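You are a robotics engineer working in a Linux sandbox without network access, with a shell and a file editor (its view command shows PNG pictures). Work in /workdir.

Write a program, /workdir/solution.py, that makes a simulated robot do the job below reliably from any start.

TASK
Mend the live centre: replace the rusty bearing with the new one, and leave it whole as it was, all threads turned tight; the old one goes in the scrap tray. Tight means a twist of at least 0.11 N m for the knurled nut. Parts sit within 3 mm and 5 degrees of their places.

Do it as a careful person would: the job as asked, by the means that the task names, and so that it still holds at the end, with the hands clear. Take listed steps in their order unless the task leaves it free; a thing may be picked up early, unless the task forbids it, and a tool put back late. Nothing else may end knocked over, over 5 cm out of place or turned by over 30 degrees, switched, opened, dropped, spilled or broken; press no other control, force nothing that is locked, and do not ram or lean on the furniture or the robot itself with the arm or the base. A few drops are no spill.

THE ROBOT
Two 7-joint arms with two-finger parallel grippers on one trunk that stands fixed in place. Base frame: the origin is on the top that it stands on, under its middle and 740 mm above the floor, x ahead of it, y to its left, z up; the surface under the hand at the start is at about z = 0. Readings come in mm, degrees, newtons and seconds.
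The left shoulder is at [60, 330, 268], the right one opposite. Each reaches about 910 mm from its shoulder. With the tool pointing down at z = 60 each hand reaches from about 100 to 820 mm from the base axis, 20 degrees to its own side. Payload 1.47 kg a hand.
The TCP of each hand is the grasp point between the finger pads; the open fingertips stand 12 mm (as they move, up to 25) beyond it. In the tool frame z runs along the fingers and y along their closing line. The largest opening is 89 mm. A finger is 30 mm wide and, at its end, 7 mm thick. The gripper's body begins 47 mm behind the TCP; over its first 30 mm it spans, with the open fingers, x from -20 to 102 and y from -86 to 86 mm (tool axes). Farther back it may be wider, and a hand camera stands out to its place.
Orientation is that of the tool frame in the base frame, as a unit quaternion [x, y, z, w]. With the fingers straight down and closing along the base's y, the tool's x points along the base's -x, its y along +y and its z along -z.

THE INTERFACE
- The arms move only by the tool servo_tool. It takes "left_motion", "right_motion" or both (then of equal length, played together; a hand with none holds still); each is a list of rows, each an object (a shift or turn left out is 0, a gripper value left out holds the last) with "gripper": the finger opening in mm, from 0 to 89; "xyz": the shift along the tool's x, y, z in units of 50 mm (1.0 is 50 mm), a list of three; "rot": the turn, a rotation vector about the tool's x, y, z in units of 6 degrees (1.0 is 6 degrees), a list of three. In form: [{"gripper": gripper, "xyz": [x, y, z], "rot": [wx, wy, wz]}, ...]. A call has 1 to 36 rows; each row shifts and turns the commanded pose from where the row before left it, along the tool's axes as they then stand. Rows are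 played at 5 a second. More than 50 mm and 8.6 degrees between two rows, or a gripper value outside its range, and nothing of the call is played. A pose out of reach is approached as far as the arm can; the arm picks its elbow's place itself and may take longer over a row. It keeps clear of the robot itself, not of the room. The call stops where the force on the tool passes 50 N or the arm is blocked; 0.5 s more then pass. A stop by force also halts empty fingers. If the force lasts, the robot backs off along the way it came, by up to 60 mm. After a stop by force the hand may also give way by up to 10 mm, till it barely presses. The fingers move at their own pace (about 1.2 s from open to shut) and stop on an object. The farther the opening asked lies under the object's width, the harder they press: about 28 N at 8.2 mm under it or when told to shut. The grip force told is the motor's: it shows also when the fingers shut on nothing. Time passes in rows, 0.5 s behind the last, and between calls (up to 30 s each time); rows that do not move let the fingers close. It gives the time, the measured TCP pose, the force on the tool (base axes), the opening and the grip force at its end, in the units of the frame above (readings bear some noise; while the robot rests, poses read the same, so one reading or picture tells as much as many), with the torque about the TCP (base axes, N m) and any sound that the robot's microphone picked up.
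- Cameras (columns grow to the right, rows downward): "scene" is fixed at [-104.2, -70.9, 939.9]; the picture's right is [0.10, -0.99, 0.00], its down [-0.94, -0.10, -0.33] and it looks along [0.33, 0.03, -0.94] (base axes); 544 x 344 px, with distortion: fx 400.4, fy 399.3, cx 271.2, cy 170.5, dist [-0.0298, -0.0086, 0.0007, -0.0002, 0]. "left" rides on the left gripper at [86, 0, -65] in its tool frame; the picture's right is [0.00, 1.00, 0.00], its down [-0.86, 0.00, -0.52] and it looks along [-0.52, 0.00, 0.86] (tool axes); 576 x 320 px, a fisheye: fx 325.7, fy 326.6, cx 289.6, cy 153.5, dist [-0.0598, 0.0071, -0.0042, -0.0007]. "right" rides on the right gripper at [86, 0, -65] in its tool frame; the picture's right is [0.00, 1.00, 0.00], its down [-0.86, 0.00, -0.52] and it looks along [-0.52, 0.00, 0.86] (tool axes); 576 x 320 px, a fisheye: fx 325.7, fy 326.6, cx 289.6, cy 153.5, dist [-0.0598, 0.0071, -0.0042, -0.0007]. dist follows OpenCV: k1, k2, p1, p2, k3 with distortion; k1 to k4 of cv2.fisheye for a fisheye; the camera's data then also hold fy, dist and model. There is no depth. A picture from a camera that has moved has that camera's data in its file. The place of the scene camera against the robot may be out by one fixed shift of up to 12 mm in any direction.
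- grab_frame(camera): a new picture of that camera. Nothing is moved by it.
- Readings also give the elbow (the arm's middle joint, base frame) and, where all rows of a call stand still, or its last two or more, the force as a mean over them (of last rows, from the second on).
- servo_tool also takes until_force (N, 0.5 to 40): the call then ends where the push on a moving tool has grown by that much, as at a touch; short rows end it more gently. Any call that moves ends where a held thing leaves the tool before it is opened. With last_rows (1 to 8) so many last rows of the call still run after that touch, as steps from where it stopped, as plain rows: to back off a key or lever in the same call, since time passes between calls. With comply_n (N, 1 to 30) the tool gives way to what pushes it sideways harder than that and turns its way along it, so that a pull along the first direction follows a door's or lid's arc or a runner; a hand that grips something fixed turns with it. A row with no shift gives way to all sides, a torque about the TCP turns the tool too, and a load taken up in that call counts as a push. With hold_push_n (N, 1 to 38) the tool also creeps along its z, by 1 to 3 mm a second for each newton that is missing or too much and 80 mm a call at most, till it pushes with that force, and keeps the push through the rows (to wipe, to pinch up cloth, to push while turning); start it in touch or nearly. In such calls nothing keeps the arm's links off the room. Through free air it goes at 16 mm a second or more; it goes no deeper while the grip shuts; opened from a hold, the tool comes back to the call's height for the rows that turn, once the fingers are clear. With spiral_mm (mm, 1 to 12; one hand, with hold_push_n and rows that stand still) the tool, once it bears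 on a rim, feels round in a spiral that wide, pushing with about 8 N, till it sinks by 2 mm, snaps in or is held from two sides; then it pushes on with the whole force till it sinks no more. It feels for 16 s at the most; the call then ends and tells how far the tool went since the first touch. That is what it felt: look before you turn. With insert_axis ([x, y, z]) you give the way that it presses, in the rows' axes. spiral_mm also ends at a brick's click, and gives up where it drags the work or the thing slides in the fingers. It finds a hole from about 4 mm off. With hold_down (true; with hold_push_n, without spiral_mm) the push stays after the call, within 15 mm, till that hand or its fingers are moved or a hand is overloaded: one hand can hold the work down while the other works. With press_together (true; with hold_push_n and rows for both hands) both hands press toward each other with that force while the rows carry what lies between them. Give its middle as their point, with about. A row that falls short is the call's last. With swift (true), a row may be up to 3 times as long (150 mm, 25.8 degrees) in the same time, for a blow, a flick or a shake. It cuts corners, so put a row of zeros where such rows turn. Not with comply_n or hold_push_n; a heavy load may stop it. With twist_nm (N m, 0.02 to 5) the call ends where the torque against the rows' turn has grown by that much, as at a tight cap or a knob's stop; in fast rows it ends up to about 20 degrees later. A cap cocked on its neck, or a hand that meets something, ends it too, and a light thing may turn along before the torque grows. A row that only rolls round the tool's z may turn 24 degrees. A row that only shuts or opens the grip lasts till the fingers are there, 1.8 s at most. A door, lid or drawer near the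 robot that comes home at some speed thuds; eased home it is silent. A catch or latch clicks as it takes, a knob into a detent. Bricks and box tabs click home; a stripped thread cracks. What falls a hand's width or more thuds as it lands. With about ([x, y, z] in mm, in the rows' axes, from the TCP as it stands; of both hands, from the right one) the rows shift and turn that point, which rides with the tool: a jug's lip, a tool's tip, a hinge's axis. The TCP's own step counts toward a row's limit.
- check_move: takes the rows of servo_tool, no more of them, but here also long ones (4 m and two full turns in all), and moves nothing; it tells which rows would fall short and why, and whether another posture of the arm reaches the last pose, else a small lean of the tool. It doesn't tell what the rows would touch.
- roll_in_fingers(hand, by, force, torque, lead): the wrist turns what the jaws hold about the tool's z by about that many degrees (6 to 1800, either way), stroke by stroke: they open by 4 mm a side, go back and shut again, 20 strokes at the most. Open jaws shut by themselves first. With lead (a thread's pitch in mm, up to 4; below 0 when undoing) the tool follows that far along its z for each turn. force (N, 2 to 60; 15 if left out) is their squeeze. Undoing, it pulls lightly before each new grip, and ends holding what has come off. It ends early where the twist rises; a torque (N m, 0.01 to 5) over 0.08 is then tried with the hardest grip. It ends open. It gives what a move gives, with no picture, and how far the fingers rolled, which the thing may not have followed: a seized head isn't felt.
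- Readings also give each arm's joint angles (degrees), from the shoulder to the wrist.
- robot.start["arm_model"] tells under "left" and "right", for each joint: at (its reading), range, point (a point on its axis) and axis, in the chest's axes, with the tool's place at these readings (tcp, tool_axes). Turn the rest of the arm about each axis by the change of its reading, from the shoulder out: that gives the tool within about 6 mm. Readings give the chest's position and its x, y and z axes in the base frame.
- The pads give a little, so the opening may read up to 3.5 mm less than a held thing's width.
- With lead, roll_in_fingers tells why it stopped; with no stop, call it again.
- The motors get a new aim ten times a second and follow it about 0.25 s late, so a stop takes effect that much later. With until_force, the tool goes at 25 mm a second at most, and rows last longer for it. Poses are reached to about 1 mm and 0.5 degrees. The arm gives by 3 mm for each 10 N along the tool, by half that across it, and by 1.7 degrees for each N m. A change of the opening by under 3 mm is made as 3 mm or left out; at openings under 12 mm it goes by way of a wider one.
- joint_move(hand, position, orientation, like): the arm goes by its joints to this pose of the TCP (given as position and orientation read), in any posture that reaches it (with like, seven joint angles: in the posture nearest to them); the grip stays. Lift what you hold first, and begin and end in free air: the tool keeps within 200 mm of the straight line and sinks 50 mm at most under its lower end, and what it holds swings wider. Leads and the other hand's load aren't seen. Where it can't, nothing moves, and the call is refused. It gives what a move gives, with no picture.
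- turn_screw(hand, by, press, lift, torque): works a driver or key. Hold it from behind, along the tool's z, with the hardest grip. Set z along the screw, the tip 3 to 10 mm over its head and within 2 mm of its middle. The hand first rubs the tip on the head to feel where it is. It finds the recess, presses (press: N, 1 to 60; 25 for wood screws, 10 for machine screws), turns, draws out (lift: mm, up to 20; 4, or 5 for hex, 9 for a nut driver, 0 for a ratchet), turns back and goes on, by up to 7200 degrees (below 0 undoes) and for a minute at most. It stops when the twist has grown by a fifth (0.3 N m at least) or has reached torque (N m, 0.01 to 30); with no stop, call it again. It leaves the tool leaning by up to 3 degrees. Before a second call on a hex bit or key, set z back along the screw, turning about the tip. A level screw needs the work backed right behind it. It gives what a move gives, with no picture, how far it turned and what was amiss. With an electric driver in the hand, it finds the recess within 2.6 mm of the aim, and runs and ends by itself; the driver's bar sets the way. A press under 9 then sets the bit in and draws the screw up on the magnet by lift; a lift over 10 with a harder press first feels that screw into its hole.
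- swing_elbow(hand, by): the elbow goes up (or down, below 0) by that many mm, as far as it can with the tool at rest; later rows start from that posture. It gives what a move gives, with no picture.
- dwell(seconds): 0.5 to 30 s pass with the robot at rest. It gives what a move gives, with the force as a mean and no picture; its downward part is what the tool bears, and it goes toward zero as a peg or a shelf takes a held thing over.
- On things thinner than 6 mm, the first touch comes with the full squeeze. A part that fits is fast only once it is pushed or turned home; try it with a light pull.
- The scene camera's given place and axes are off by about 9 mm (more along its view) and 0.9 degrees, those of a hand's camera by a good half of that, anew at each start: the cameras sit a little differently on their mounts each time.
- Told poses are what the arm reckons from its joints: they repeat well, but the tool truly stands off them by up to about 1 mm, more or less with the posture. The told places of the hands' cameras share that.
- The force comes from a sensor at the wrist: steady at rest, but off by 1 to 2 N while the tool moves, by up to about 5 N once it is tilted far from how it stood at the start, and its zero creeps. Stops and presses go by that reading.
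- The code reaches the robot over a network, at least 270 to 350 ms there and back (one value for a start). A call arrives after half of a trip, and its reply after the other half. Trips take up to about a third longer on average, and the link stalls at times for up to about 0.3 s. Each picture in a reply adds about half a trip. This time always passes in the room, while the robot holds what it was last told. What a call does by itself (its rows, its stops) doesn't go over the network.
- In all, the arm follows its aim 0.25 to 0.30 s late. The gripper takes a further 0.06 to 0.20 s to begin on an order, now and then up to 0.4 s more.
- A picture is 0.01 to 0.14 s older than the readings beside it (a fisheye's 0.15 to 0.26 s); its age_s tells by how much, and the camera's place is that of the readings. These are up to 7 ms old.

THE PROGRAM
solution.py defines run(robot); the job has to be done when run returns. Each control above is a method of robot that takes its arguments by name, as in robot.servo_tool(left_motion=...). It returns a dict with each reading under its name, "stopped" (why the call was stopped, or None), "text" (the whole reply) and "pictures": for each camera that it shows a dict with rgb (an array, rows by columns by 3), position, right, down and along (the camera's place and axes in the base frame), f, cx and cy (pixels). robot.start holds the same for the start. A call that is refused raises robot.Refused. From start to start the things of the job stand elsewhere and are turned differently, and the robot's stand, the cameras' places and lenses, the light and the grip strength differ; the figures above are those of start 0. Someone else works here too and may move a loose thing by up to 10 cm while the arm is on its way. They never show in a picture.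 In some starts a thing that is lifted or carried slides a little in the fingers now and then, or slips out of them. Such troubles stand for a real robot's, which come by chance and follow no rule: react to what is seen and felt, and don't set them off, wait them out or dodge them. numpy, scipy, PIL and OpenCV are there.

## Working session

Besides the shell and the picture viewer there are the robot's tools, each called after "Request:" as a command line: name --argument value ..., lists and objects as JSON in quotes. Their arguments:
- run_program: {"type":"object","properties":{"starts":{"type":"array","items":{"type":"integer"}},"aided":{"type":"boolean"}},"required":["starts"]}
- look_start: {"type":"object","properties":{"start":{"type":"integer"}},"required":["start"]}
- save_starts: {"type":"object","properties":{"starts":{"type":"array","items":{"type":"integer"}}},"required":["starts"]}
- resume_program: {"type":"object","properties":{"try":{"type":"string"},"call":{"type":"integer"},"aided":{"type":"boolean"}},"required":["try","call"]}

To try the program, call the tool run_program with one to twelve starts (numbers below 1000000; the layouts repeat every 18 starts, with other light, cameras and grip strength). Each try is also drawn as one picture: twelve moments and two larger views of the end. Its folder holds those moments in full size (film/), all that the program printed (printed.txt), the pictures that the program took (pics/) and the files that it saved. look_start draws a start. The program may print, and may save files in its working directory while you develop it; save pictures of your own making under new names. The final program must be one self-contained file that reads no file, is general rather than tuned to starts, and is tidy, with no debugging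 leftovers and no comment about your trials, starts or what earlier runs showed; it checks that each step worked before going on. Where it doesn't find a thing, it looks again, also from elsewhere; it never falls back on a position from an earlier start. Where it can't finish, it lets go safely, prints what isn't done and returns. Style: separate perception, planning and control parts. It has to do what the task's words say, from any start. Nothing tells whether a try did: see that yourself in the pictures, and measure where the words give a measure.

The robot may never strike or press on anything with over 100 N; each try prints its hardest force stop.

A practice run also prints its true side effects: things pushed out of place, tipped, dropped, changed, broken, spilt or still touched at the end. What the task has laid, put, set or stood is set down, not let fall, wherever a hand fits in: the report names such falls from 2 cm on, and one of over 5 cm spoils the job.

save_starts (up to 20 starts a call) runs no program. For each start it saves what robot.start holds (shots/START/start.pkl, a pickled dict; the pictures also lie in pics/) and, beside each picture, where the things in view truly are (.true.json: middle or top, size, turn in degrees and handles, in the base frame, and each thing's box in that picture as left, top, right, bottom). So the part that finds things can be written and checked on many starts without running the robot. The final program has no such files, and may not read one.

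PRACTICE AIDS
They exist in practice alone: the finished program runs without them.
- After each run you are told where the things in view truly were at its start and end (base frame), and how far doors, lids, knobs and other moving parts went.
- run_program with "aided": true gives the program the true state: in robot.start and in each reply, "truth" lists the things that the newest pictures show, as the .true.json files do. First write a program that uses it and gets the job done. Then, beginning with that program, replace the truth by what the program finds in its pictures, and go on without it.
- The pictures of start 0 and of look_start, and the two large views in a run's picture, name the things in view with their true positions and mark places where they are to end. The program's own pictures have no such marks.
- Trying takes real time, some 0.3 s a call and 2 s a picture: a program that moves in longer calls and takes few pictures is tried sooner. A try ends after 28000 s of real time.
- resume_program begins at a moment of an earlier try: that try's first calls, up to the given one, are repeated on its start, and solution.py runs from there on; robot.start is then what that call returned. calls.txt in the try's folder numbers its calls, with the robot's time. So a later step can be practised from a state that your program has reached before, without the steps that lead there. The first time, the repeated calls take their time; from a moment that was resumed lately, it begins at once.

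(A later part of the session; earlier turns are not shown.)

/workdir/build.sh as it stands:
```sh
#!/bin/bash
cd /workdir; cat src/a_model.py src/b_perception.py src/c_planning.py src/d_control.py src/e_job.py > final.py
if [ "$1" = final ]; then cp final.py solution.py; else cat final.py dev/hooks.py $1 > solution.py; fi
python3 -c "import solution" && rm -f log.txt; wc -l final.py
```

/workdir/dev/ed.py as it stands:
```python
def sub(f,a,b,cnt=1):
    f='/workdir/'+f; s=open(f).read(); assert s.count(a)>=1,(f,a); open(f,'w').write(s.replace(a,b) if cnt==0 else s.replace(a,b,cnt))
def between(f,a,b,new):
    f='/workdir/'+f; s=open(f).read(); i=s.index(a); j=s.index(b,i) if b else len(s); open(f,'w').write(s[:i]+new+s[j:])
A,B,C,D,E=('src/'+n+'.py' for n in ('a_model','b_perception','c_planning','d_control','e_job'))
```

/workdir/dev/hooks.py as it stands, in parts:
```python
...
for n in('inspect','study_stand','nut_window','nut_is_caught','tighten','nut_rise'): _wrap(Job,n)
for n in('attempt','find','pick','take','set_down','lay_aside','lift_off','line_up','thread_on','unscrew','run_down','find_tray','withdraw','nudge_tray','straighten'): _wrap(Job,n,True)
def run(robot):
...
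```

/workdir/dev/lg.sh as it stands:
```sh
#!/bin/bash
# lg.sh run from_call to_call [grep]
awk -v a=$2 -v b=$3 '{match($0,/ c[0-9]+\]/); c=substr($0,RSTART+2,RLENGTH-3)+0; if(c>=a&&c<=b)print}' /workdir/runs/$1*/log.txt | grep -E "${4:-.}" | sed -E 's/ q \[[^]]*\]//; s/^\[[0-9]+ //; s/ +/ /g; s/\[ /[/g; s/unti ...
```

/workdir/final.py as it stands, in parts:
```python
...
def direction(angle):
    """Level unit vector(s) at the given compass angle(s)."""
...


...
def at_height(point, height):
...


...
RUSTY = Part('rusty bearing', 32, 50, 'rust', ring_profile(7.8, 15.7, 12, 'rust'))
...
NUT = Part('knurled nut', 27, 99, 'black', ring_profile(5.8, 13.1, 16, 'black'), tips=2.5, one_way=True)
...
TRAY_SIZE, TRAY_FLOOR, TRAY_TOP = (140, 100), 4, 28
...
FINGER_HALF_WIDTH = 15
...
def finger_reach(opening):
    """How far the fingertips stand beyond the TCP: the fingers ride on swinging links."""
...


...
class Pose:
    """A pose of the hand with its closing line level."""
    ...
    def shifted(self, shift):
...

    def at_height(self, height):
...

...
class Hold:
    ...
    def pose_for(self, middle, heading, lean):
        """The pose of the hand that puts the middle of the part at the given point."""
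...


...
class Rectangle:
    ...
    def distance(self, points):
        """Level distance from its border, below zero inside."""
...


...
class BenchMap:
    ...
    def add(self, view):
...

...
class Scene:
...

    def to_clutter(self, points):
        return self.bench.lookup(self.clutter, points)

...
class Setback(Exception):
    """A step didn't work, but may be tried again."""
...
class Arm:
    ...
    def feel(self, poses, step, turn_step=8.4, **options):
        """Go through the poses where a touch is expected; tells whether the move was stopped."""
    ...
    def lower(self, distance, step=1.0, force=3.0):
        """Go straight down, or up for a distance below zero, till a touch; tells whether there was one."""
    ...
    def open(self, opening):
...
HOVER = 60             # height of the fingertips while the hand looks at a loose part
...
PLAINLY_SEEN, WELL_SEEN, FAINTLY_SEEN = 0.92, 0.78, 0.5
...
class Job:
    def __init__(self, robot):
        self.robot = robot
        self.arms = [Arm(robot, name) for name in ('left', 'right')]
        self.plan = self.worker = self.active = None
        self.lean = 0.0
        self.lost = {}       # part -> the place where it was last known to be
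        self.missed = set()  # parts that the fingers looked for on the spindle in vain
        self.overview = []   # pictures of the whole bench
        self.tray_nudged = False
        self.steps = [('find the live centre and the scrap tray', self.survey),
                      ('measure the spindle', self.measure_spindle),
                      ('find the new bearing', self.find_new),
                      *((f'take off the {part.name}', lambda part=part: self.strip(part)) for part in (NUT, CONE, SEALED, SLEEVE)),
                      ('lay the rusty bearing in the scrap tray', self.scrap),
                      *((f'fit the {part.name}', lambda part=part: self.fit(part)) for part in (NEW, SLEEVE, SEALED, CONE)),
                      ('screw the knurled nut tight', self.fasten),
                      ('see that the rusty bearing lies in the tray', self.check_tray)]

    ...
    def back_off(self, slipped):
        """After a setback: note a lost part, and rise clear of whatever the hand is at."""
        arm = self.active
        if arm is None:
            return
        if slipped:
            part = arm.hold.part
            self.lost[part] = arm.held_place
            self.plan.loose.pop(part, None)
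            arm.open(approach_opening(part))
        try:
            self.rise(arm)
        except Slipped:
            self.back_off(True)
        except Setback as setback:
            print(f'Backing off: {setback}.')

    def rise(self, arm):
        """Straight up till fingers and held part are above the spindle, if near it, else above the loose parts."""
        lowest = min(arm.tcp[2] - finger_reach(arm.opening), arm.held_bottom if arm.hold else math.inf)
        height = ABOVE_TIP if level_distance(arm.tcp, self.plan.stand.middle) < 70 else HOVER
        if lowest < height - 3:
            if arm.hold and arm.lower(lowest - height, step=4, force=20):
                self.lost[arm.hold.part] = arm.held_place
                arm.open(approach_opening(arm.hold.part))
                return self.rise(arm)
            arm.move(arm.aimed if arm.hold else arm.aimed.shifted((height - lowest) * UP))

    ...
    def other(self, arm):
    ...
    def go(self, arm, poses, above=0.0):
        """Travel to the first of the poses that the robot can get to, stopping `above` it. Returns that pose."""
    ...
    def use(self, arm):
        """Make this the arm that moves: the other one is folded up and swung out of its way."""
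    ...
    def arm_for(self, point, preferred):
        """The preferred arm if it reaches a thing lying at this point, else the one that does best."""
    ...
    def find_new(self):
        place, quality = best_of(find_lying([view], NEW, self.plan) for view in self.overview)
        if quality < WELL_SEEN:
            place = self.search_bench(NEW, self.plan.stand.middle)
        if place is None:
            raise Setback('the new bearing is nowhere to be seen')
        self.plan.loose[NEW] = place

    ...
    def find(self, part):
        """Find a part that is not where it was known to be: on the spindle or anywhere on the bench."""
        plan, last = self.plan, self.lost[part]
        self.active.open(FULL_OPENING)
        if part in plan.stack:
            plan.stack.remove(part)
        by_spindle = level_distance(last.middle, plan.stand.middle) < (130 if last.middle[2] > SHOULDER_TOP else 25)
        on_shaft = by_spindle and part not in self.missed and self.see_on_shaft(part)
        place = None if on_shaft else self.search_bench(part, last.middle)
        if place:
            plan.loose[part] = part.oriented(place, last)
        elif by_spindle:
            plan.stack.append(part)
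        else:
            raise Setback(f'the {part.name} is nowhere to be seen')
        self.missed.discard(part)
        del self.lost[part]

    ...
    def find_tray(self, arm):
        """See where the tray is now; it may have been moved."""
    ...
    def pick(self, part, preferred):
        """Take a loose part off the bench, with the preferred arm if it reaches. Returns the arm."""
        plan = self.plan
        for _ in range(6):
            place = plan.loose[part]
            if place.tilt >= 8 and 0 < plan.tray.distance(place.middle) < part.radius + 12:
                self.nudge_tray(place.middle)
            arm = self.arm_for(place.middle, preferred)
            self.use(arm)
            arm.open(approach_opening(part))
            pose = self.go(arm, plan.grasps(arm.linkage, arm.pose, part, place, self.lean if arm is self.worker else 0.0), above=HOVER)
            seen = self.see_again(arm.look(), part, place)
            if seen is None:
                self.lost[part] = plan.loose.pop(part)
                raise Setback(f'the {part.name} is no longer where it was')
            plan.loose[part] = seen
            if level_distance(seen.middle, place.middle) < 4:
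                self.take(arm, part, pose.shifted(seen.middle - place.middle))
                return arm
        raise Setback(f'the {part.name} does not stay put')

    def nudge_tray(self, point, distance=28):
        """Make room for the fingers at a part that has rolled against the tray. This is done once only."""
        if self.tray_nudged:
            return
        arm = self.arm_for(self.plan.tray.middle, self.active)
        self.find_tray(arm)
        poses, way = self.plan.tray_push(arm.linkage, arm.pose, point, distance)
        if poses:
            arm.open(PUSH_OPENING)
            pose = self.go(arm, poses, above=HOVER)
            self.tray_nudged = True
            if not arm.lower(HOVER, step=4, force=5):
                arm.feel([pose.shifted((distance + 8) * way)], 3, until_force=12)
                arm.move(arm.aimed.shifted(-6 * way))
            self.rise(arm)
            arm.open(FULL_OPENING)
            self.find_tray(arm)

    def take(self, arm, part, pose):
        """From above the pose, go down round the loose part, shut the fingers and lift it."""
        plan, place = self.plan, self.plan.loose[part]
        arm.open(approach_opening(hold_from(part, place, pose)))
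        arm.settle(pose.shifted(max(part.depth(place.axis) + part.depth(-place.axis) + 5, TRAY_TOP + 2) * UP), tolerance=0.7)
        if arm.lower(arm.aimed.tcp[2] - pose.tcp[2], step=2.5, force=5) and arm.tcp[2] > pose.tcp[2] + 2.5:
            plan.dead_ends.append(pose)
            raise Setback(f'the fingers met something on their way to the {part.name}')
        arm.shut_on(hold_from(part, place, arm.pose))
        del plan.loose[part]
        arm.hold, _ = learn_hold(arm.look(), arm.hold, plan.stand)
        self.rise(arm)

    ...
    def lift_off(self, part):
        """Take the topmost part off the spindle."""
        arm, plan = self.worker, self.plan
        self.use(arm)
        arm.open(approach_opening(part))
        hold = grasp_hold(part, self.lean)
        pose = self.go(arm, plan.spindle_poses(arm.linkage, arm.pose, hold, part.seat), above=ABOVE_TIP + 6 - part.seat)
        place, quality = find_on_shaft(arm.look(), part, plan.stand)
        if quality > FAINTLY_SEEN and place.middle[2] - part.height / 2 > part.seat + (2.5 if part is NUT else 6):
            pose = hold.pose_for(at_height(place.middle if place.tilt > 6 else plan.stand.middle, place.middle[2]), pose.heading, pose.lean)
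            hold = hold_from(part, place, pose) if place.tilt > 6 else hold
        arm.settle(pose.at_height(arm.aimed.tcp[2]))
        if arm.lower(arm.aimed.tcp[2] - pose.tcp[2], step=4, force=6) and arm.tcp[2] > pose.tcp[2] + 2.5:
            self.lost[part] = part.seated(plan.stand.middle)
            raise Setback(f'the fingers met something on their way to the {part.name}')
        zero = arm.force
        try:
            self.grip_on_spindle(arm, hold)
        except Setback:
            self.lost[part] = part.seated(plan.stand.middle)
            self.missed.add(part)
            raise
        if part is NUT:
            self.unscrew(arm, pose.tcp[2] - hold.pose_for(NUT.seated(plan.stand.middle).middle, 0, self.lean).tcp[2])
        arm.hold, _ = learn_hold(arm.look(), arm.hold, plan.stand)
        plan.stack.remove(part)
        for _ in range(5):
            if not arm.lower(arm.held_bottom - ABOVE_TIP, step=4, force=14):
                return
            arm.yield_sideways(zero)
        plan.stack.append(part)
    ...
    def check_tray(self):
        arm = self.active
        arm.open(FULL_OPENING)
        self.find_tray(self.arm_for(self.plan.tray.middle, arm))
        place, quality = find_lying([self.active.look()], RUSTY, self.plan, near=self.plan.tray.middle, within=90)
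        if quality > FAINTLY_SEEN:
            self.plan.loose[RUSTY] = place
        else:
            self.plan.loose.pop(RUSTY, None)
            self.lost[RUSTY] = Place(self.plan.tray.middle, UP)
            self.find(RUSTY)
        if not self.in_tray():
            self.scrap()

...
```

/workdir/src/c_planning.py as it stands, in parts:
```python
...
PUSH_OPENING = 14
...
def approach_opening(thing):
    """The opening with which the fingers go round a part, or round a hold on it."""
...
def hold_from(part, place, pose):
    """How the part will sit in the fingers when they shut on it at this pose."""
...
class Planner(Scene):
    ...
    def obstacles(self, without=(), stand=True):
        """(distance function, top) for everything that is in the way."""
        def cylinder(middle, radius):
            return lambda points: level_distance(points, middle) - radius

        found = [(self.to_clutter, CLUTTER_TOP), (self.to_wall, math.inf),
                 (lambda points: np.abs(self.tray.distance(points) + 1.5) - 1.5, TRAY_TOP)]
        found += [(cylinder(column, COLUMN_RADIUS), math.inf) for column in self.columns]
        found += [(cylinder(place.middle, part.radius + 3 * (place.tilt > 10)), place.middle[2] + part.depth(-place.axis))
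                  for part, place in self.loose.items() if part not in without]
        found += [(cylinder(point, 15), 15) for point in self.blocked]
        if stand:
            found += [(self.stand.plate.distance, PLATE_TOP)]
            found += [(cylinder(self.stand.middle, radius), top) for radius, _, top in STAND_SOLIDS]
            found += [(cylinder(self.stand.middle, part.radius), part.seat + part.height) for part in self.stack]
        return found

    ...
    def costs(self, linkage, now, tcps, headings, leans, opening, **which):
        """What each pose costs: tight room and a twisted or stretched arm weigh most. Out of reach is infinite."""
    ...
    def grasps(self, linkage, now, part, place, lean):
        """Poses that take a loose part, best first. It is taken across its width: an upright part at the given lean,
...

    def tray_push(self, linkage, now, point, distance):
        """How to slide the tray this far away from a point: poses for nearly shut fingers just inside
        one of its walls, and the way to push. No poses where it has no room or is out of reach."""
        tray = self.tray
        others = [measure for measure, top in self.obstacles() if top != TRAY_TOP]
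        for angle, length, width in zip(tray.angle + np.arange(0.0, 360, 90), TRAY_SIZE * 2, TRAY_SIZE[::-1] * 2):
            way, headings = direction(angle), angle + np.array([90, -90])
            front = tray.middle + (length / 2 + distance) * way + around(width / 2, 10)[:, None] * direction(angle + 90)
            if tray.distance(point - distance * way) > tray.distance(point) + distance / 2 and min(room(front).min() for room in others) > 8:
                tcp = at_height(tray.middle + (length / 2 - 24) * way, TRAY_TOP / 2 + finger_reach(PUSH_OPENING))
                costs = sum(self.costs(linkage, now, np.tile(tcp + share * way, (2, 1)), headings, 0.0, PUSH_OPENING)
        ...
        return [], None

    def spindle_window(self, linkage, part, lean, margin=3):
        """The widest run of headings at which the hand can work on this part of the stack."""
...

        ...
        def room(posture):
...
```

```bash
cd /workdir && W=160 dev/lg.sh 026_start3 0 66 | grep -v "find_in_hand" | sed -n '6,75p'
```

```text
c4] = find_on_shaft v1 new bearing -> (P[224.94 140.89 59.3 ]t0@-168 0.33) TRUE[176.0, -126.0, 15.0]t90
c6] r 18 [224.9 165.4 200.1] h80 l0.1 F [1.1 0. -0.6] Tz -0.01 op 88.7 
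c7] = find_lying v2 new bearing -> (P[168.23 -145.25 6.05]t0@64 0.50) TRUE[176.0, -126.0, 15.0]t90
c7] = find_lying v2 new bearing -> (P[167.24 -125.8 20.48]t59@130 0.87) TRUE[176.0, -126.0, 15.0]t90
c9] r 17 [167.6 -125.4 150.6] h80 l-0.2 F [1. 0.6 -0.4] Tz -0.01 op 88.7 
c10] = find_lying v3 new bearing -> (P[169.53 -128.57 5.98]t0@8 0.23) TRUE[176.0, -126.0, 15.0]t90
c10] = find_lying v3 new bearing -> (P[170.11 -122.96 16.46]t57@157 0.80) TRUE[176.0, -126.0, 15.0]t90
c12] r 16 [170.4 -122.6 150.8] h-20 l0.0 F [1. 0.3 -0.8] Tz -0.01 op 88.7 
c13] = find_lying v3 v4 new bearing -> (P[170.45 -130.12 5.89]t0@-139 0.17) TRUE[176.0, -126.0, 15.0]t90
c13] = find_lying v3 v4 new bearing -> (P[175.72 -127.72 15.88]t90@164 0.84) TRUE[176.0, -126.0, 15.0]t90
c13] = inspect new bearing -> (P[175.72 -127.72 15.88]t90@164 0.84) TRUE[176.0, -126.0, 15.0]t90
c13] > pick new bearing right
c13] > nudge_tray [175.72 -127.72 15.88]
c13] > find_tray left
c15] r 25 [364.8 -158.2 399.9] h29 l0.0 F [1. 0.1 -0.6] Tz -0.01 op 88.7 
c16] joint r 0 [369.7 -195.1 540.4] h31 l0.4 F [1. 0.2 -0.8] Tz 0.01 op 88.7 
c17] joint r 0 [316.4 -226.9 629.7] h29 l0.2 F [1.3 0.4 -0.6] Tz 0.02 op 88.7 
c18] joint r 0 [364.8 -421.5 613.6] h-11 l-0.2 F [1.3 0.1 -0.8] Tz 0.0 op 88.7 
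c19] joint l 0 [306.6 546.8 609.8] h36 l-0.2 F [0.6 0.6 -0.5] Tz -0.01 op 88.7 
c20] joint l 0 [364.9 348.7 619.4] h-3 l-0.1 F [-0.1 0.4 -0.3] Tz 0.02 op 88.7 
c21] joint l 0 [407.6 360.1 559.6] h-4 l-2.0 F [0.7 0.8 -0.3] Tz 0.0 op 88.7 
c22] joint l 0 [412.7 339.7 506.2] h-5 l-0.1 F [0.7 0.4 -0.6] Tz 0.0 op 88.7 
c23] joint l 0 [407.4 310.5 425.3] h-3 l0.0 F [0.4 0.4 -0.8] Tz 0.02 op 88.7 
c25] l 32 [175.1 114.4 259.7] h-160 l0.0 F [0.8 0.3 -0.6] Tz 0.02 op 88.7 
c28] l 16 [249.2 90.5 259.9] h-60 l-0.3 F [0.4 0.3 -0.8] Tz 0.01 op 88.7 
c31] l 28 [249.3 189.6 259.8] h61 l-0.1 F [0.6 0.2 -0.6] Tz 0.02 op 88.7 
c32] = align_stand v5 -> ([220.74 143.66 -6.5 ]a90.5 0.76)
c32] = align_stand v6 -> ([222.28 136.3 -7.34]a90.6 0.85)
c32] = align_stand v7 -> ([230.51 140.82 -6.09]a90.6 0.87)
c32] = calibrate -> ([225.07 140.51 0. ]a90.5 0.85)
c34] l 19 [224.5 140.6 150.2] h60 l0.0 F [0.4 0.4 -0.7] Tz 0.01 op 88.7 
c37] l 16 [225.3 140.4 149.9] h-0 l-0.3 F [0.4 0.5 -0.8] Tz 0.01 op 88.7 
c40] l 28 [225.2 140.4 149.5] h-160 l-0.2 F [0.6 0.5 -1.1] Tz 0.02 op 88.7 
c43] l 16 [225.2 140.4 149.5] h-100 l0.2 F [0.3 0.6 -0.9] Tz 0.02 op 88.7 
c44] = align_stand v5 -> ([224.84 140.31 0.35]a90.4 0.74)
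c44] = align_stand v6 -> ([224.91 140.81 -0.55]a90.5 0.87)
c44] = align_stand v7 -> ([225.2 140.65 0.44]a90.5 0.88)
c44] = align_stand v8 -> ([224.16 139.94 -0.85]a90.5 0.87)
c44] = align_stand v9 -> ([223.98 140.83 -0.66]a90.5 0.92)
c44] = align_stand v10 -> ([225.11 140.24 -0.62]a90.6 0.86)
c44] = align_stand v11 -> ([225.47 141.07 -1.09]a90.5 0.86)
c44] = calibrate -> ([224.84 140.44 0. ]a90.3 0.84)
c44] = study_stand -> [224.84 140.44 0. ]a90.3
c46] l 18 [137. -164.9 169.2] h-80 l-0.2 F [0.5 0.4 -1.1] Tz 0.02 op 88.7 
c47] = find_rectangle v12 red -> ([108. -136. 0.]a110.0 0.77)
c49] l 36 [408. 309.8 401.8] h-3 l0.2 F [0.4 0.4 -0.8] Tz 0.02 op 88.7 
c50] joint l 0 [410.2 338.4 500.7] h-6 l1.6 F [0.5 0.2 -0.8] Tz 0.0 op 88.7 
c51] joint l 0 [407.7 362.9 556.3] h-5 l-1.2 F [0.9 0.9 -0.7] Tz -0.01 op 88.7 
c52] joint l 0 [363.9 349.1 620.5] h-3 l0.3 F [0.5 0.3 -0.9] Tz 0.0 op 88.7 
c53] joint l 0 [297.6 561. 605.9] h39 l-1.0 F [0.3 0.3 -1.1] Tz 0.0 op 88.7 
c54] joint l 0 [97.9 676.7 601.8] h82 l0.1 F [1. 0.5 -1.1] Tz 0.01 op 88.7 
c55] joint r 0 [316.4 -226.4 629.6] h30 l-0.2 F [0.7 0.1 -0.6] Tz 0.0 op 88.7 
c56] joint r 0 [374.7 -201.1 540.9] h30 l-1.5 F [1.2 0.5 -0.7] Tz 0.02 op 88.7 
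c57] joint r 0 [362.6 -159. 425.2] h29 l0.1 F [1.2 0.7 -0.6] Tz -0.01 op 88.7 
c58] r 2 [362.8 -159.1 424.9] h29 l0.1 F [1. 0.2 -0.4] Tz -0.01 op 48.1 
c60] r 25 [176.2 -130.5 90.9] h-15 l0.0 F [1.1 0.2 -0.4] Tz -0.01 op 48.1 
c61] > take right new bearing [175.87 -127.46 30.81]h-16l0
c62] r 3 [176.7 -127.7 67.9] h-16 l0.1 F [1.1 0.1 -0.7] Tz -0.01 op 48.1 
c63] r 3 [176.6 -127.8 67.9] h-16 l0.1 F [1.2 0.2 -0.7] Tz -0.02 op 48.1 
c64] r 3 [175.6 -127.9 66.7] h-16 l0.1 F [1. 0.2 -0.6] Tz -0.01 op 48.1 
c65] r 17 {'uf': 5} [176. -126.9 51.1] h-16 l0.1 F [1.5 0. 0.5] Tz 0.01 op 48.1 STOP9 force on the to 
c65] !! Trying to fit the new bearing: the fingers met something on their way to the new bearing.
c66] r 3 [175.8 -127.8 82.6] h-16 l0.3 F [1. 0.1 -0.7] Tz -0.02 op 48.1 
c66] > line_up new bearing
c66] > pick new bearing right
c66] > nudge_tray [175.87 -127.46 15.89]
c66] > find_tray left
```

```bash
cd /workdir && cat > /tmp/e8.py <<'E'
exec(open('dev/ed.py').read())
between(C,"    def tray_push(self","    def spindle_window(self",'''    def push_path(self, linkage, now, part):
        """Poses for nearly shut fingers that push a part along the tray's outer wall and past its corner; None if there is no room."""
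        tray, middle = self.tray, self.loose[part].middle
        sides = zip(tray.angle + np.arange(0.0, 360, 90), TRAY_SIZE * 2, TRAY_SIZE[::-1] * 2)
        angle, depth, length = max(sides, key=lambda side: (middle - tray.middle) @ direction(side[0]) - side[1] / 2)
        outward = direction(angle)
        lane = at_height(tray.middle + (depth / 2 + FINGER_HALF_WIDTH + 3) * outward, 3 + finger_reach(PUSH_OPENING))
        paths = []
        for way in direction(angle + np.array([90, -90])):
            behind = (middle - lane) @ way - part.radius - 30
            tcps = lane + np.linspace(behind, length / 2 + 15, 6)[:, None] * way
            tcps = np.vstack([tcps[0] + 10 * outward, tcps])
            for heading in (angle, angle + 180):
                ahead = np.vstack([tcps, tcps[-1] + 2 * part.radius * way])
                cost = self.costs(linkage, now, ahead, np.full(len(ahead), heading), 0.0, PUSH_OPENING, without=[part]).max()
                paths.append((cost - 0.3 * behind, [Pose(tcp, heading) for tcp in tcps]))
        cost, path = min(paths, key=lambda entry: entry[0])
        return path if cost < 150 else None

''')
between(E,"    def nudge_tray(self","    def take(self, arm",'''    def push_clear(self, arm, part):
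        """Get a part that has rolled against the tray away from it. Tells whether the fingers found room to."""
        self.find_tray(arm)
        path = self.plan.push_path(arm.linkage, arm.pose, part)
        if path:
            arm.open(PUSH_OPENING)
            self.go(arm, path[:1], above=HOVER)
            self.lost[part] = replace(self.plan.loose.pop(part), middle=path[-1].tcp)
            if not arm.lower(HOVER, step=4, force=5):
                arm.feel(path[1:], 4, until_force=10)
            self.rise(arm)
            self.find(part)
        return bool(path)

''')
sub(E,'''            if place.tilt >= 8 and 0 < plan.tray.distance(place.middle) < part.radius + 12:
                self.nudge_tray(place.middle)
            arm = self.arm_for(place.middle, preferred)
            self.use(arm)
''','''            arm = self.arm_for(place.middle, preferred)
            self.use(arm)
            if place.tilt >= 8 and 0 < plan.tray.distance(place.middle) < part.radius + 10 and self.push_clear(arm, part):
                continue
''')
sub(E,"        self.tray_nudged = False\n","")
E
python3 /tmp/e8.py; sed -i "s/'nudge_tray'/'push_clear'/" dev/hooks.py; ./build.sh dev/resume.py
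```

```text
2046 final.py
```

Request:
resume_program --try "024_start3" --call 218 --aided true

```text
start 3: the program ran to its end; ended at 834 s after 132 calls; force stops 0; side effects: none; picture: runs/027_start3/film.png
truly, at the start (base frame, mm): new bearing middle [230.0, 3.0, 6.0], turned -69.0 degrees; steel cone middle [225.0, 140.0, 74.0], turned -90.0 degrees; knurled nut middle [225.0, 140.0, 107.0], turned -90.0 degrees; centre scrap top [115.0, -139.0, 4.0], turned -68.0 degrees; leaflet middle [536.0, 105.0, 133.0], turned -72.0 degrees; bearing box middle [580.0, -190.0, 11.0], turned -104.0 degrees
truly, at the end (base frame, mm): 
[598 c22] Trying to fit the new bearing: the fingers met something on their way to the new bearing.
[617 c32] Trying to fit the new bearing: the fingers met something on their way to the new bearing.
[639 c43] Trying to fit the new bearing: the fingers met something on their way to the new bearing.
[660 c53] Trying to fit the new bearing: the fingers met something on their way to the new bearing.
[682 c64] Trying to fit the new bearing: the fingers met something on their way to the new bearing.
[827 c130] The live centre is mended and the rusty bearing lies in the scrap tray.
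```

```bash
cd /workdir && W=160 dev/lg.sh 027_start3 13 132 '=|>|!!|STOP|heard' | grep -v "find_in_hand\|find_tray" | head -60;  W=160 dev/lg.sh 027_start3 66 80 | grep -v "="
```

```text
c13] = find_lying v3 v4 new bearing -> (P[171.4 -126.45 5.94]t0@-22 0.17) TRUE[176.0, -126.0, 15.0]t90
c13] = find_lying v3 v4 new bearing -> (P[175.64 -127.86 15.75]t90@164 0.88) TRUE[176.0, -126.0, 15.0]t90
c13] = inspect new bearing -> (P[175.64 -127.86 15.75]t90@164 0.88) TRUE[176.0, -126.0, 15.0]t90
c13] > pick new bearing right
c13] > push_clear right new bearing
c16] = find_rectangle v5 red -> ([104. -140. 0.]a110.0 0.72)
c20] > take right new bearing [191.08 -132.17 30.47]h-16l-25
c22] !! Trying to fit the new bearing: the fingers met something on their way to the new bearing.
c23] > line_up new bearing
c23] > pick new bearing right
c23] > push_clear right new bearing
c26] = find_rectangle v7 red -> ([108. -144. 0.]a110.0 0.72)
c29] > take right new bearing [176.61 -128.27 30.41]h-18l-25
c32] !! Trying to fit the new bearing: the fingers met something on their way to the new bearing.
c33] > line_up new bearing
c33] > pick new bearing right
c33] > push_clear right new bearing
c36] = find_rectangle v9 red -> ([104. -140. 0.]a110.0 0.70)
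c39] > take right new bearing [180.26 -112.19 30.76]h72l-25
c43] !! Trying to fit the new bearing: the fingers met something on their way to the new bearing.
c44] > line_up new bearing
c44] > pick new bearing right
c44] > push_clear right new bearing
c47] = find_rectangle v11 red -> ([108. -148. 0.]a110.0 0.70)
c51] > take right new bearing [191.27 -131.85 30.39]h-15l-25
c53] !! Trying to fit the new bearing: the fingers met something on their way to the new bearing.
c54] > line_up new bearing
c54] > pick new bearing right
c54] > push_clear right new bearing
c57] = find_rectangle v13 red -> ([104. -144. 0.]a110.0 0.69)
c60] > take right new bearing [179.96 -112.82 30.75]h73l-25
c64] !! Trying to fit the new bearing: the fingers met something on their way to the new bearing.
c65] > line_up new bearing
c65] > pick new bearing right
c65] > push_clear right new bearing
c68] = find_rectangle v15 red -> ([104. -148. 0.]a110.0 0.67)
c72] > take right new bearing [191.08 -131.91 30.46]h-15l-25
c76] = learn_hold v17 -> (H[-8.34 0. 20.2 ]u65.1s[-8.16 0.93 20.2 ]u66.0 0.77) TRUE[175.0, -128.0, 16.0]t90inhand[-8.77 0.38 20.17]
c79] > lay_aside right
c81] > set_down right [108.45 130.36 29.28]h110l50
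c87] = find_lying v20 new bearing -> (P[104.93 138.21 6. ]t0@125 1.00) TRUE[105.0, 139.0, 6.0]t180
c87] > pick new bearing right
c87] > straighten right
c95] = find_lying v21 new bearing -> (P[105.25 138.41 6.12]t0@80 1.00) TRUE[105.0, 139.0, 6.0]t180
c95] > take right new bearing [105.09 137.51 28.86]h80l-10
c100] = learn_hold v22 -> (H[4.97 0. 22.67]u-10.0s[4.81 -0.27 22.67]u-9.7 0.75) TRUE[105.0, 139.0, 6.0]t180inhand[5.48 -0.41 22.79]
c103] > lay_aside right
c105] > set_down right [224.52 7.05 29.18]h60l-10
c111] = find_lying v25 new bearing -> (P[226.16 8.17 6.09]t0@56 1.00) TRUE[226.0, 9.0, 6.0]t180
c111] > pick new bearing right
c114] = find_lying v26 new bearing -> (P[225.95 8.28 6.06]t0@41 0.93) TRUE[226.0, 9.0, 6.0]t180
c114] > take right new bearing [225.95 8.28 26.57]h60l0
c118] = learn_hold v27 -> (H[-0.03 -0. 20.44]u0.1s[-0.84 0.07 20.44]u0.1 0.76) TRUE[227.0, 8.0, 6.0]t180inhand[0.11 0.24 20.5 ]
c124] = align_stand v29 -> ([224.92 139.36 -0.52]a89.9 0.90)
c125] > thread_on right 50
c130] = find_on_shaft v30 new bearing -> (P[225.92 140.85 58.53]t0@93 0.77) TRUE[225.0, 140.0, 126.0]t180
c130] !! The live centre is mended and the rusty bearing lies in the scrap tray.
c130] > withdraw
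c67] r 20 [129.7 -119.6 170.2] h80 l0.0 F [1.3 0.4 -0.7] Tz -0.01 op 27.9 
c69] r 2 [129.7 -119.6 170.2] h80 l0.0 F [1.3 0.2 -0.4] Tz -0.01 op 48.1 
c71] r 18 [190.4 -133.1 90.3] h-15 l-24.9 F [1.1 0.3 -0.6] Tz 0.03 op 48.1 
c72] > take right new bearing [191.08 -131.91 30.46]h-15l-25
c73] r 3 [191.2 -132.1 67.1] h-15 l-24.9 F [1.2 0.2 -0.7] Tz 0.02 op 48.1 
c74] r 17 {'uf': 5} [190.9 -131.7 30.5] h-15 l-24.9 F [1.2 0.3 -0.7] Tz 0.02 op 48.1 
c75] r 3 [191.1 -131.8 30.5] h-15 l-25.3 F [1.3 0.2 -0.5] Tz 0.03 op 30.8 
c77] r 18 {'uf': 20} [191.1 -131.3 90.7] h-15 l-25.2 F [0.9 0.3 -0.9] Tz 0.01 op 30.8 
c78] r 3 [191.1 -131.3 90.7] h-15 l-25.2 F [1.2 0.3 -1.3] Tz 0.03 op 30.8 
c79] > lay_aside right
```

```bash
cd /workdir && cat > /tmp/e9.py <<'E'
exec(open('dev/ed.py').read())
between(E,"    def push_clear(self","    def take(self, arm",'''    def push_clear(self, part):
        """Get a part that has rolled against the tray away from it. Tells whether a hand found room to."""
        self.find_tray(self.active)
        for arm in (self.active, self.other(self.active)):
            path = self.plan.push_path(arm.linkage, arm.pose, part)
            if path:
                self.use(arm)
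                arm.open(PUSH_OPENING)
                self.go(arm, path[:1], above=HOVER)
                self.lost[part] = replace(self.plan.loose.pop(part), middle=path[-1].tcp)
                if not arm.lower(HOVER, step=4, force=5):
                    arm.feel(path[1:], 4, until_force=10)
                self.rise(arm)
                self.find(part)
                return True
        return False

''')
sub(E,"self.push_clear(arm, part)","self.push_clear(part)")
E
python3 /tmp/e9.py; ./build.sh dev/resume.py
```

```text
2049 final.py
```

Request:
resume_program --try "024_start3" --call 218 --aided true

```text
start 3: the program ran to its end; ended at 849 s after 128 calls; force stops 0; side effects: none; picture: runs/028_start3/film.png
truly, at the start (base frame, mm): new bearing middle [230.0, 3.0, 6.0], turned -69.0 degrees; steel cone middle [225.0, 140.0, 74.0], turned -90.0 degrees; knurled nut middle [225.0, 140.0, 107.0], turned -90.0 degrees; centre scrap top [115.0, -139.0, 4.0], turned -68.0 degrees; leaflet middle [536.0, 105.0, 133.0], turned -72.0 degrees; bearing box middle [580.0, -190.0, 11.0], turned -104.0 degrees
truly, at the end (base frame, mm): new bearing middle [225.0, 140.0, 56.0], turned -174.0 degrees; brass sleeve middle [346.0, 116.0, 7.0], turned -80.0 degrees; sealed bearing middle [273.0, -77.0, 6.0], turned -111.0 degrees; steel cone middle [333.0, 19.0, 24.0], turned -111.0 degrees; knurled nut middle [266.0, 311.0, 8.0], turned -70.0 degrees; rusty bearing middle [115.0, -125.0, 10.0], turned -132.0 degrees; centre scrap top [109.0, -144.0, 4.0], turned -70.0 degrees; leaflet middle [536.0, 105.0, 133.0], turned -72.0 degrees; bearing box middle [580.0, -190.0, 11.0], turned -104.0 degrees
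truly, parts that move: tool box lid turns from 0 (shut) to 105 (open) degrees: -0 at the start, -0 to -0 on the way, -0 at the end
[842 c126] The live centre is mended and the rusty bearing lies in the scrap tray.
```

```bash
cd /workdir && W=160 dev/lg.sh 028_start3 13 132 '=|>|!!|STOP|heard|uf.: (5|10)' | grep -v "find_in_hand\|find_tray\|align" | head -40; echo '{"run":"024_start6","call":133,"lost":"steel cone","step":"take off the steel cone"}' > dev/resume.json
```

```text
c13] = find_lying v3 v4 new bearing -> (P[170.37 -128.97 5.84]t0@-73 0.16) TRUE[176.0, -126.0, 15.0]t90
c13] = find_lying v3 v4 new bearing -> (P[166.2 -120.92 15.78]t54@168 0.73) TRUE[176.0, -126.0, 15.0]t90
c13] = inspect new bearing -> (P[166.2 -120.92 15.78]t54@168 0.73) TRUE[176.0, -126.0, 15.0]t90
c13] = find_lying v2 new bearing -> (P[171.03 -148.89 6.01]t0@59 0.41) TRUE[176.0, -126.0, 15.0]t90
c13] = find_lying v2 new bearing -> (P[174.29 -129.3 15.82]t90@-3 0.72) TRUE[176.0, -126.0, 15.0]t90
c16] = find_lying v5 new bearing -> (P[173.11 -128.18 5.98]t0@104 0.26) TRUE[176.0, -126.0, 15.0]t90
c16] = find_lying v5 new bearing -> (P[175.65 -127.77 15.79]t90@165 0.89) TRUE[176.0, -126.0, 15.0]t90
c19] = find_lying v5 v6 new bearing -> (P[173.08 -127.8 5.76]t0@121 0.13) TRUE[176.0, -126.0, 15.0]t90
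c19] = find_lying v5 v6 new bearing -> (P[175.4 -127.73 15.57]t90@165 0.84) TRUE[176.0, -126.0, 15.0]t90
c19] = inspect new bearing -> (P[175.4 -127.73 15.57]t90@165 0.84) TRUE[176.0, -126.0, 15.0]t90
c19] > pick new bearing right
c19] > push_clear new bearing
c22] = find_rectangle v7 red -> ([108. -148. 0.]a110.0 0.79)
c40] = calibrate -> ([225.09 140.43 0. ]a90.6 0.87)
c52] = calibrate -> ([224.92 140.57 0. ]a90.4 0.86)
c52] = study_stand -> [224.92 140.57 0. ]a90.4
c59] > find new bearing
c63] = find_lying v15 new bearing -> (P[548.4 -191.2 5.96]t0@107 0.59) TRUE[214.0, -223.0, 16.0]t90
c63] = find_lying v15 new bearing -> (P[215.16 -221.72 15.81]t90@130 0.97) TRUE[214.0, -223.0, 16.0]t90
c66] = find_lying v16 new bearing -> (P[213.66 -218.95 6. ]t0@163 0.31) TRUE[214.0, -223.0, 16.0]t90
c66] = find_lying v16 new bearing -> (P[213.55 -223.01 15.77]t90@130 0.97) TRUE[214.0, -223.0, 16.0]t90
c69] = find_lying v16 v17 new bearing -> (P[220.14 -220.99 6.16]t0@148 0.23) TRUE[214.0, -223.0, 16.0]t90
c69] = find_lying v16 v17 new bearing -> (P[214.83 -222.17 15.79]t90@129 1.00) TRUE[214.0, -223.0, 16.0]t90
c69] = inspect new bearing -> (P[214.83 -222.17 15.79]t90@129 1.00) TRUE[214.0, -223.0, 16.0]t90
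c73] > take left new bearing [218.06 -226.99 30.41]h-51l-25
c77] = learn_hold v19 -> (H[1.21 0. 16.58]u65.0s[1.5 -0.26 16.58]u65.3 0.82) TRUE[215.0, -223.0, 16.0]t90inhand[2.18 0. 15.97]
c80] > lay_aside left
c82] > set_down left [362.25 -184.46 19.63]h-60l50
c89] = find_lying v23 new bearing -> (P[366.06 -191. 6.01]t0@-179 1.00) TRUE[367.0, -192.0, 6.0]t180
c89] > pick new bearing right
c89] > straighten left
c106] = find_lying v24 new bearing -> (P[366.94 -192.91 5.88]t0@45 1.00) TRUE[367.0, -192.0, 6.0]t180
c106] > take right new bearing [366.94 -192.91 26.39]h20l0
c110] = learn_hold v25 -> (H[-0.61 0. 21.32]u0.1s[-0.8 0.85 21.32]u-0.1 0.84) TRUE[367.0, -192.0, 6.0]t180inhand[-0.24 -0.03 21.2 ]
c117] > thread_on right 50
c126] = find_on_shaft v29 new bearing -> (P[225.95 140.85 58.22]t0@-4 0.72) TRUE[225.0, 140.0, 56.0]t180
c126] !! The live centre is mended and the rusty bearing lies in the scrap tray.
c126] > withdraw
```

Request:
resume_program --try "024_start6" --call 134 --aided true

```text
start 6: the program ran to its end; ended at 5580 s after 1176 calls; force stops 0; side effects: none; picture: runs/029_start6/film.png
truly, at the start (base frame, mm): new bearing middle [257.0, -306.0, 6.0], turned -106.0 degrees; steel cone middle [225.0, -160.0, 74.0], turned -90.0 degrees; knurled nut middle [225.0, -160.0, 107.0], turned -90.0 degrees; centre scrap top [235.0, -494.0, 4.0], turned -68.0 degrees; bearing box middle [580.0, -490.0, 11.0], turned -104.0 degrees; leaflet middle [519.0, -186.0, 133.0], turned -109.0 degrees; scrap tray middle [235.0, -494.0, 14.0], turned -68.0 degrees
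truly, at the end (base frame, mm): new bearing middle [257.0, -306.0, 6.0], turned -106.0 degrees; steel cone middle [232.0, -153.0, 100.0], turned -86.0 degrees; knurled nut middle [229.0, -80.0, 8.0], turned -54.0 degrees; rusty bearing middle [225.0, -160.0, 56.0], turned -90.0 degrees; centre scrap top [235.0, -494.0, 4.0], turned -68.0 degrees
truly, parts that move: tool box lid turns from 0 (shut) to 105 (open) degrees: -0 at the start, -0 to -0 on the way, -0 at the end
[404 c12] Trying to take off the steel cone: the fingers shut to 62 mm, not on the steel cone.
[1151 c194] Trying to take off the steel cone: the fingers shut to 62 mm, not on the steel cone.
[1933 c360] Trying to take off the steel cone: the fingers shut to 62 mm, not on the steel cone.
[2683 c525] Trying to take off the steel cone: the fingers shut to 62 mm, not on the steel cone.
[3383 c680] Trying to take off the steel cone: the fingers shut to 62 mm, not on the steel cone.
[4105 c838] Trying to take off the steel cone: the fingers shut to 62 mm, not on the steel cone.
[4823 c996] Trying to take off the steel cone: the fingers shut to 62 mm, not on the steel cone.
[5572 c1173] Trying to take off the steel cone: the fingers shut to 62 mm, not on the steel cone.
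[5573 c1174] Stopped: could not take off the steel cone. Not done: take off the steel cone.
```

```bash
cd /workdir && cat > /tmp/e10.py <<'E'
exec(open('dev/ed.py').read())
sub(C,"part.seat + part.height) for part in self.stack]","part.seat + part.height)\n                      for part in self.stack if part not in without]")
sub(E,"self.take(arm, part, pose.shifted(seen.middle - place.middle))","self.take(arm, part, seen, pose.shifted(seen.middle - place.middle))")
sub(E,'''    def take(self, arm, part, pose):
        """From above the pose, go down round the loose part, shut the fingers and lift it."""
        plan, place = self.plan, self.plan.loose[part]
''','''    def take(self, arm, part, place, pose):
        """From above the pose, go down round the part at this place, shut the fingers and lift it."""
        plan = self.plan
''')
sub(E,"        del plan.loose[part]\n        arm.hold, _","        plan.remove(part)\n        self.lost.pop(part, None)\n        arm.hold, _")
sub(B,'''    def to_clutter(self, points):''','''    def remove(self, part):
        self.loose.pop(part, None)
        self.stack = [other for other in self.stack if other is not part]

    def to_clutter(self, points):''')
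sub(E,'''        if quality > FAINTLY_SEEN and place.middle[2] - part.height / 2 > part.seat + (2.5 if part is NUT else 6):
            pose = hold.pose_for(at_height(place.middle if place.tilt > 6 else plan.stand.middle, place.middle[2]), pose.heading, pose.lean)
            hold = hold_from(part, place, pose) if place.tilt > 6 else hold
''','''        if quality > FAINTLY_SEEN and place.tilt >= 8:
            self.lost[part] = place
            return self.take(arm, part, place, self.go(arm, plan.grasps(arm.linkage, arm.pose, part, place, self.lean), above=HOVER))
        if quality > FAINTLY_SEEN and place.middle[2] - part.height / 2 > part.seat + (2.5 if part is NUT else 6):
            pose = hold.pose_for(at_height(plan.stand.middle, place.middle[2]), pose.heading, pose.lean)
''')
sub(E,'''            self.missed.add(part)
            raise
''','''            if quality < WELL_SEEN:
                self.missed.add(part)
            raise
''')
sub(E,'''        if part in plan.stack:
            plan.stack.remove(part)
        by_spindle''','''        plan.remove(part)
        by_spindle''')
sub(E,'''            self.plan.loose.pop(part, None)
            arm.open(approach_opening(part))
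        try''','''            self.plan.remove(part)
            arm.open(approach_opening(part))
        try''')
sub(E,'''                self.lost[arm.hold.part] = arm.held_place
                arm.open(approach_opening(arm.hold.part))
                return self.rise(arm)
''','''                part = arm.hold.part
                self.lost[part] = arm.held_place
                arm.open(approach_opening(part))
                self.rise(arm)
                raise Setback(f'the {part.name} is stuck')
''')
sub(E,"        plan.stack.remove(part)\n        for _ in range(5):","        plan.remove(part)\n        for _ in range(5):")
sub(E,'''            self.plan.loose.pop(RUSTY, None)
            self.lost[RUSTY] = Place''','''            self.lost[RUSTY] = Place''')
E
python3 /tmp/e10.py; ./build.sh dev/resume.py
```

```text
2058 final.py
```

Request:
resume_program --try "024_start6" --call 134 --aided true

```text
start 6: the program ran to its end; ended at 475 s after 41 calls; force stops 0; side effects: none; picture: runs/030_start6/film.png
truly, at the start (base frame, mm): new bearing middle [257.0, -306.0, 6.0], turned -106.0 degrees; steel cone middle [225.0, -160.0, 74.0], turned -90.0 degrees; knurled nut middle [225.0, -160.0, 107.0], turned -90.0 degrees; centre scrap top [235.0, -494.0, 4.0], turned -68.0 degrees; bearing box middle [580.0, -490.0, 11.0], turned -104.0 degrees; leaflet middle [519.0, -186.0, 133.0], turned -109.0 degrees; scrap tray middle [235.0, -494.0, 14.0], turned -68.0 degrees
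truly, at the end (base frame, mm): new bearing middle [257.0, -306.0, 6.0], turned -106.0 degrees; brass sleeve middle [225.0, -160.0, 69.0], turned -90.0 degrees; sealed bearing middle [216.0, 29.0, 6.0], turned -99.0 degrees; steel cone middle [310.0, 56.0, 24.0], turned -84.0 degrees; knurled nut middle [229.0, -80.0, 8.0], turned -54.0 degrees; rusty bearing middle [225.0, -160.0, 56.0], turned -90.0 degrees; centre scrap top [235.0, -494.0, 4.0], turned -68.0 degrees
truly, parts that move: tool box lid turns from 0 (shut) to 105 (open) degrees: -0 at the start, -0 to -0 on the way, -0 at the end
[430 c22] Trying to take off the steel cone: the steel cone did not come down on a free floor.
[445 c29] Trying to take off the steel cone: the steel cone did not come down on a free floor.
[467 c39] The live centre is mended and the rusty bearing lies in the scrap tray.
```

```bash
cd /workdir && W=160 dev/lg.sh 030_start6 0 60 | grep -v "find_tray\|align" | head -50
```

```text
c0] > attempt take off the steel cone .
c0] > find steel cone
c1] l 2 [267.3 -122.9 146.3] h-64 l0.2 F [0.4 0. 0. ] Tz 0.0 op 88.3 
c3] l 18 [225.4 -159.9 165.7] h-80 l0.1 F [0.4 0. -0.1] Tz -0.01 op 88.3 
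c4] = find_on_shaft v1 steel cone -> (P[233.48 -154.66 103.18]t25@38 0.92) TRUE[233.0, -154.0, 102.0]t25
c4] > lift_off steel cone
c5] l 2 [225.4 -159.9 165.7] h-80 l0.1 F [0.4 -0.1 -0.2] Tz -0.01 op 72.5 
c7] l 16 [225.4 -159.6 151.5] h-71 l-0.1 F [0.5 0. -0.1] Tz 0.0 op 72.5 
c8] = find_on_shaft v2 steel cone -> (P[233.54 -154.37 102.92]t25@37 0.94) TRUE[233.0, -154.0, 102.0]t25
c10] l 30 [235.6 -153. 167. ] h37 l-24.9 F [0.1 -0.8 -0.8] Tz -0.05 op 72.5 
c10] > take left steel cone P[233.54 -154.37 102.92]t25@37 [234.98 -153.27 106.82]h37l-25
c11] l 3 [235.3 -153.7 174. ] h38 l-25.3 F [0.3 -0.6 -0.9] Tz -0.04 op 72.5 
c12] l 29 {'uf': 5} [235.6 -153. 105.1] h38 l-25.3 F [0.2 -0.6 -0.9] Tz -0.05 op 72.5 
c13] l 3 [235.1 -152.6 105.2] h38 l-25.3 F [-1.6 1.2 -0.6] Tz -0.1 op 55.9 
c14] = learn_hold v3 -> (H[-1.3 -0. 3.03]u-0.4s[-0.57 0.18 3.03]u-0.5 0.92) TRUE[233.0, -154.0, 102.0]t25inhand[-0.91 -0.18 3.97]
c15] l 15 {'uf': 20} [234.9 -153.3 156. ] h38 l-25.1 F [0.3 -0.7 -6.5] Tz -0.05 op 55.9 
c16] l 3 [234.8 -153.3 156. ] h38 l-25.1 F [0.3 -0.7 -6.5] Tz -0.05 op 55.9 
c16] > lay_aside left
c18] l 19 [334.2 -39.3 85.6] h40 l-0.2 F [0.5 0. -5.8] Tz 0.0 op 55.9 
c18] > set_down left [334.59 -39.2 26.52]h40l-0
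c19] = find_in_hand v4 -> (H[-1.3 -0. 3.03]u-0.4s[-0.57 0.18 3.03]u-0.5 0.92) TRUE[333.0, -40.0, 82.0]t0inhand[-1.36 -0.23 3.61]
c20] l 12 {'uf': 5} [334.5 -39.2 37.5] h40 l-0.3 F [1.4 -0.2 -3.3] Tz 0.0 op 55.9 
c21] l 18 {'uf': 3.0} [333.7 -38.5 37.5] h40 l-0.3 F [0.4 -0.3 -5. ] Tz -0.01 op 55.9 STOP3 force on the too 
c22] = find_in_hand v5 -> (H[-1.3 -0. 3.03]u-0.4s[-0.57 0.18 3.03]u-0.5 0.88) TRUE[333.0, -39.0, 34.0]t0inhand[-0.84 -0.06 3.5 ]
c22] !! Trying to take off the steel cone: the steel cone did not come down on a free floor.
c23] l 15 {'uf': 20} [334.2 -38.6 86.9] h40 l-0.2 F [0.5 -0.1 -5.8] Tz -0.02 op 55.9 
c24] l 3 [334.2 -38.6 86.8] h40 l-0.2 F [0.4 -0.1 -5.7] Tz -0.02 op 55.9 
c24] > lay_aside left
c26] l 16 [215.3 19.9 86.3] h30 l-0.2 F [0.6 -0.1 -5.7] Tz -0.01 op 55.9 
c26] > set_down left [214.72 20.61 26.52]h30l-0
c27] = find_in_hand v6 -> (H[-1.3 -0. 3.03]u-0.4s[-0.57 0.18 3.03]u-0.5 0.91) TRUE[214.0, 20.0, 83.0]t1inhand[-1.06 -0.75 3.3 ]
c28] l 12 {'uf': 5} [214.6 20.2 38.5] h30 l-0.2 F [0.7 -0.1 -5.5] Tz -0.01 op 55.9 STOP12 force on the to 
c29] = find_in_hand v7 -> (H[-1.3 -0. 3.03]u-0.4s[-0.57 0.18 3.03]u-0.5 0.88) TRUE[214.0, 20.0, 35.0]t1inhand[-0.61 -0.14 3.5 ]
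c29] !! Trying to take off the steel cone: the steel cone did not come down on a free floor.
c30] l 15 {'uf': 20} [214.6 20.2 86.4] h30 l-0.2 F [0.7 -0.1 -5.5] Tz -0.02 op 55.9 
c31] l 3 [214.6 20.2 86.4] h30 l-0.2 F [0.6 -0.1 -5.4] Tz -0.01 op 55.9 
c31] > lay_aside left
c33] l 16 [311. 56.9 86. ] h40 l-0.5 F [0.6 -0.2 -5.7] Tz -0.01 op 55.9 
c33] > set_down left [310.59 56.8 26.52]h40l-0
c34] = find_in_hand v8 -> (H[-1.3 -0. 3.03]u-0.4s[-0.57 0.18 3.03]u-0.5 0.92) TRUE[310.0, 56.0, 82.0]t0inhand[-1.31 0.07 4.01]
c35] l 12 {'uf': 5} [310.6 56.1 36.9] h40 l-0.5 F [0.5 -0.1 -5.5] Tz -0.01 op 55.9 
c36] l 18 {'uf': 3.0} [310.4 56.4 27.4] h40 l-0.5 F [0.7 -0.1 -5.6] Tz -0.01 op 55.9 STOP12 force on the to 
c37] l 2 [310.5 56.3 27.5] h40 l-0.5 F [0.6 0. -0.6] Tz -0.02 op 72.8 
c38] l 4 [310.5 55.8 77.3] h40 l-0.5 F [0.5 0. -0.5] Tz -0.01 op 72.8 
c39] = find_lying v9 steel cone -> (P[310.6 55.57 23.87]t0@25 1.00) TRUE[310.0, 56.0, 24.0]t0
c39] !! The live centre is mended and the rusty bearing lies in the scrap tray.
c39] > withdraw
c41] l 27 [297.9 73.2 400.6] h-47 l-0.1 F [0.7 -0.2 -0.6] Tz -0.01 op 72.8 
```

```bash
cd /workdir && ./build.sh
```

```text
2058 final.py
```

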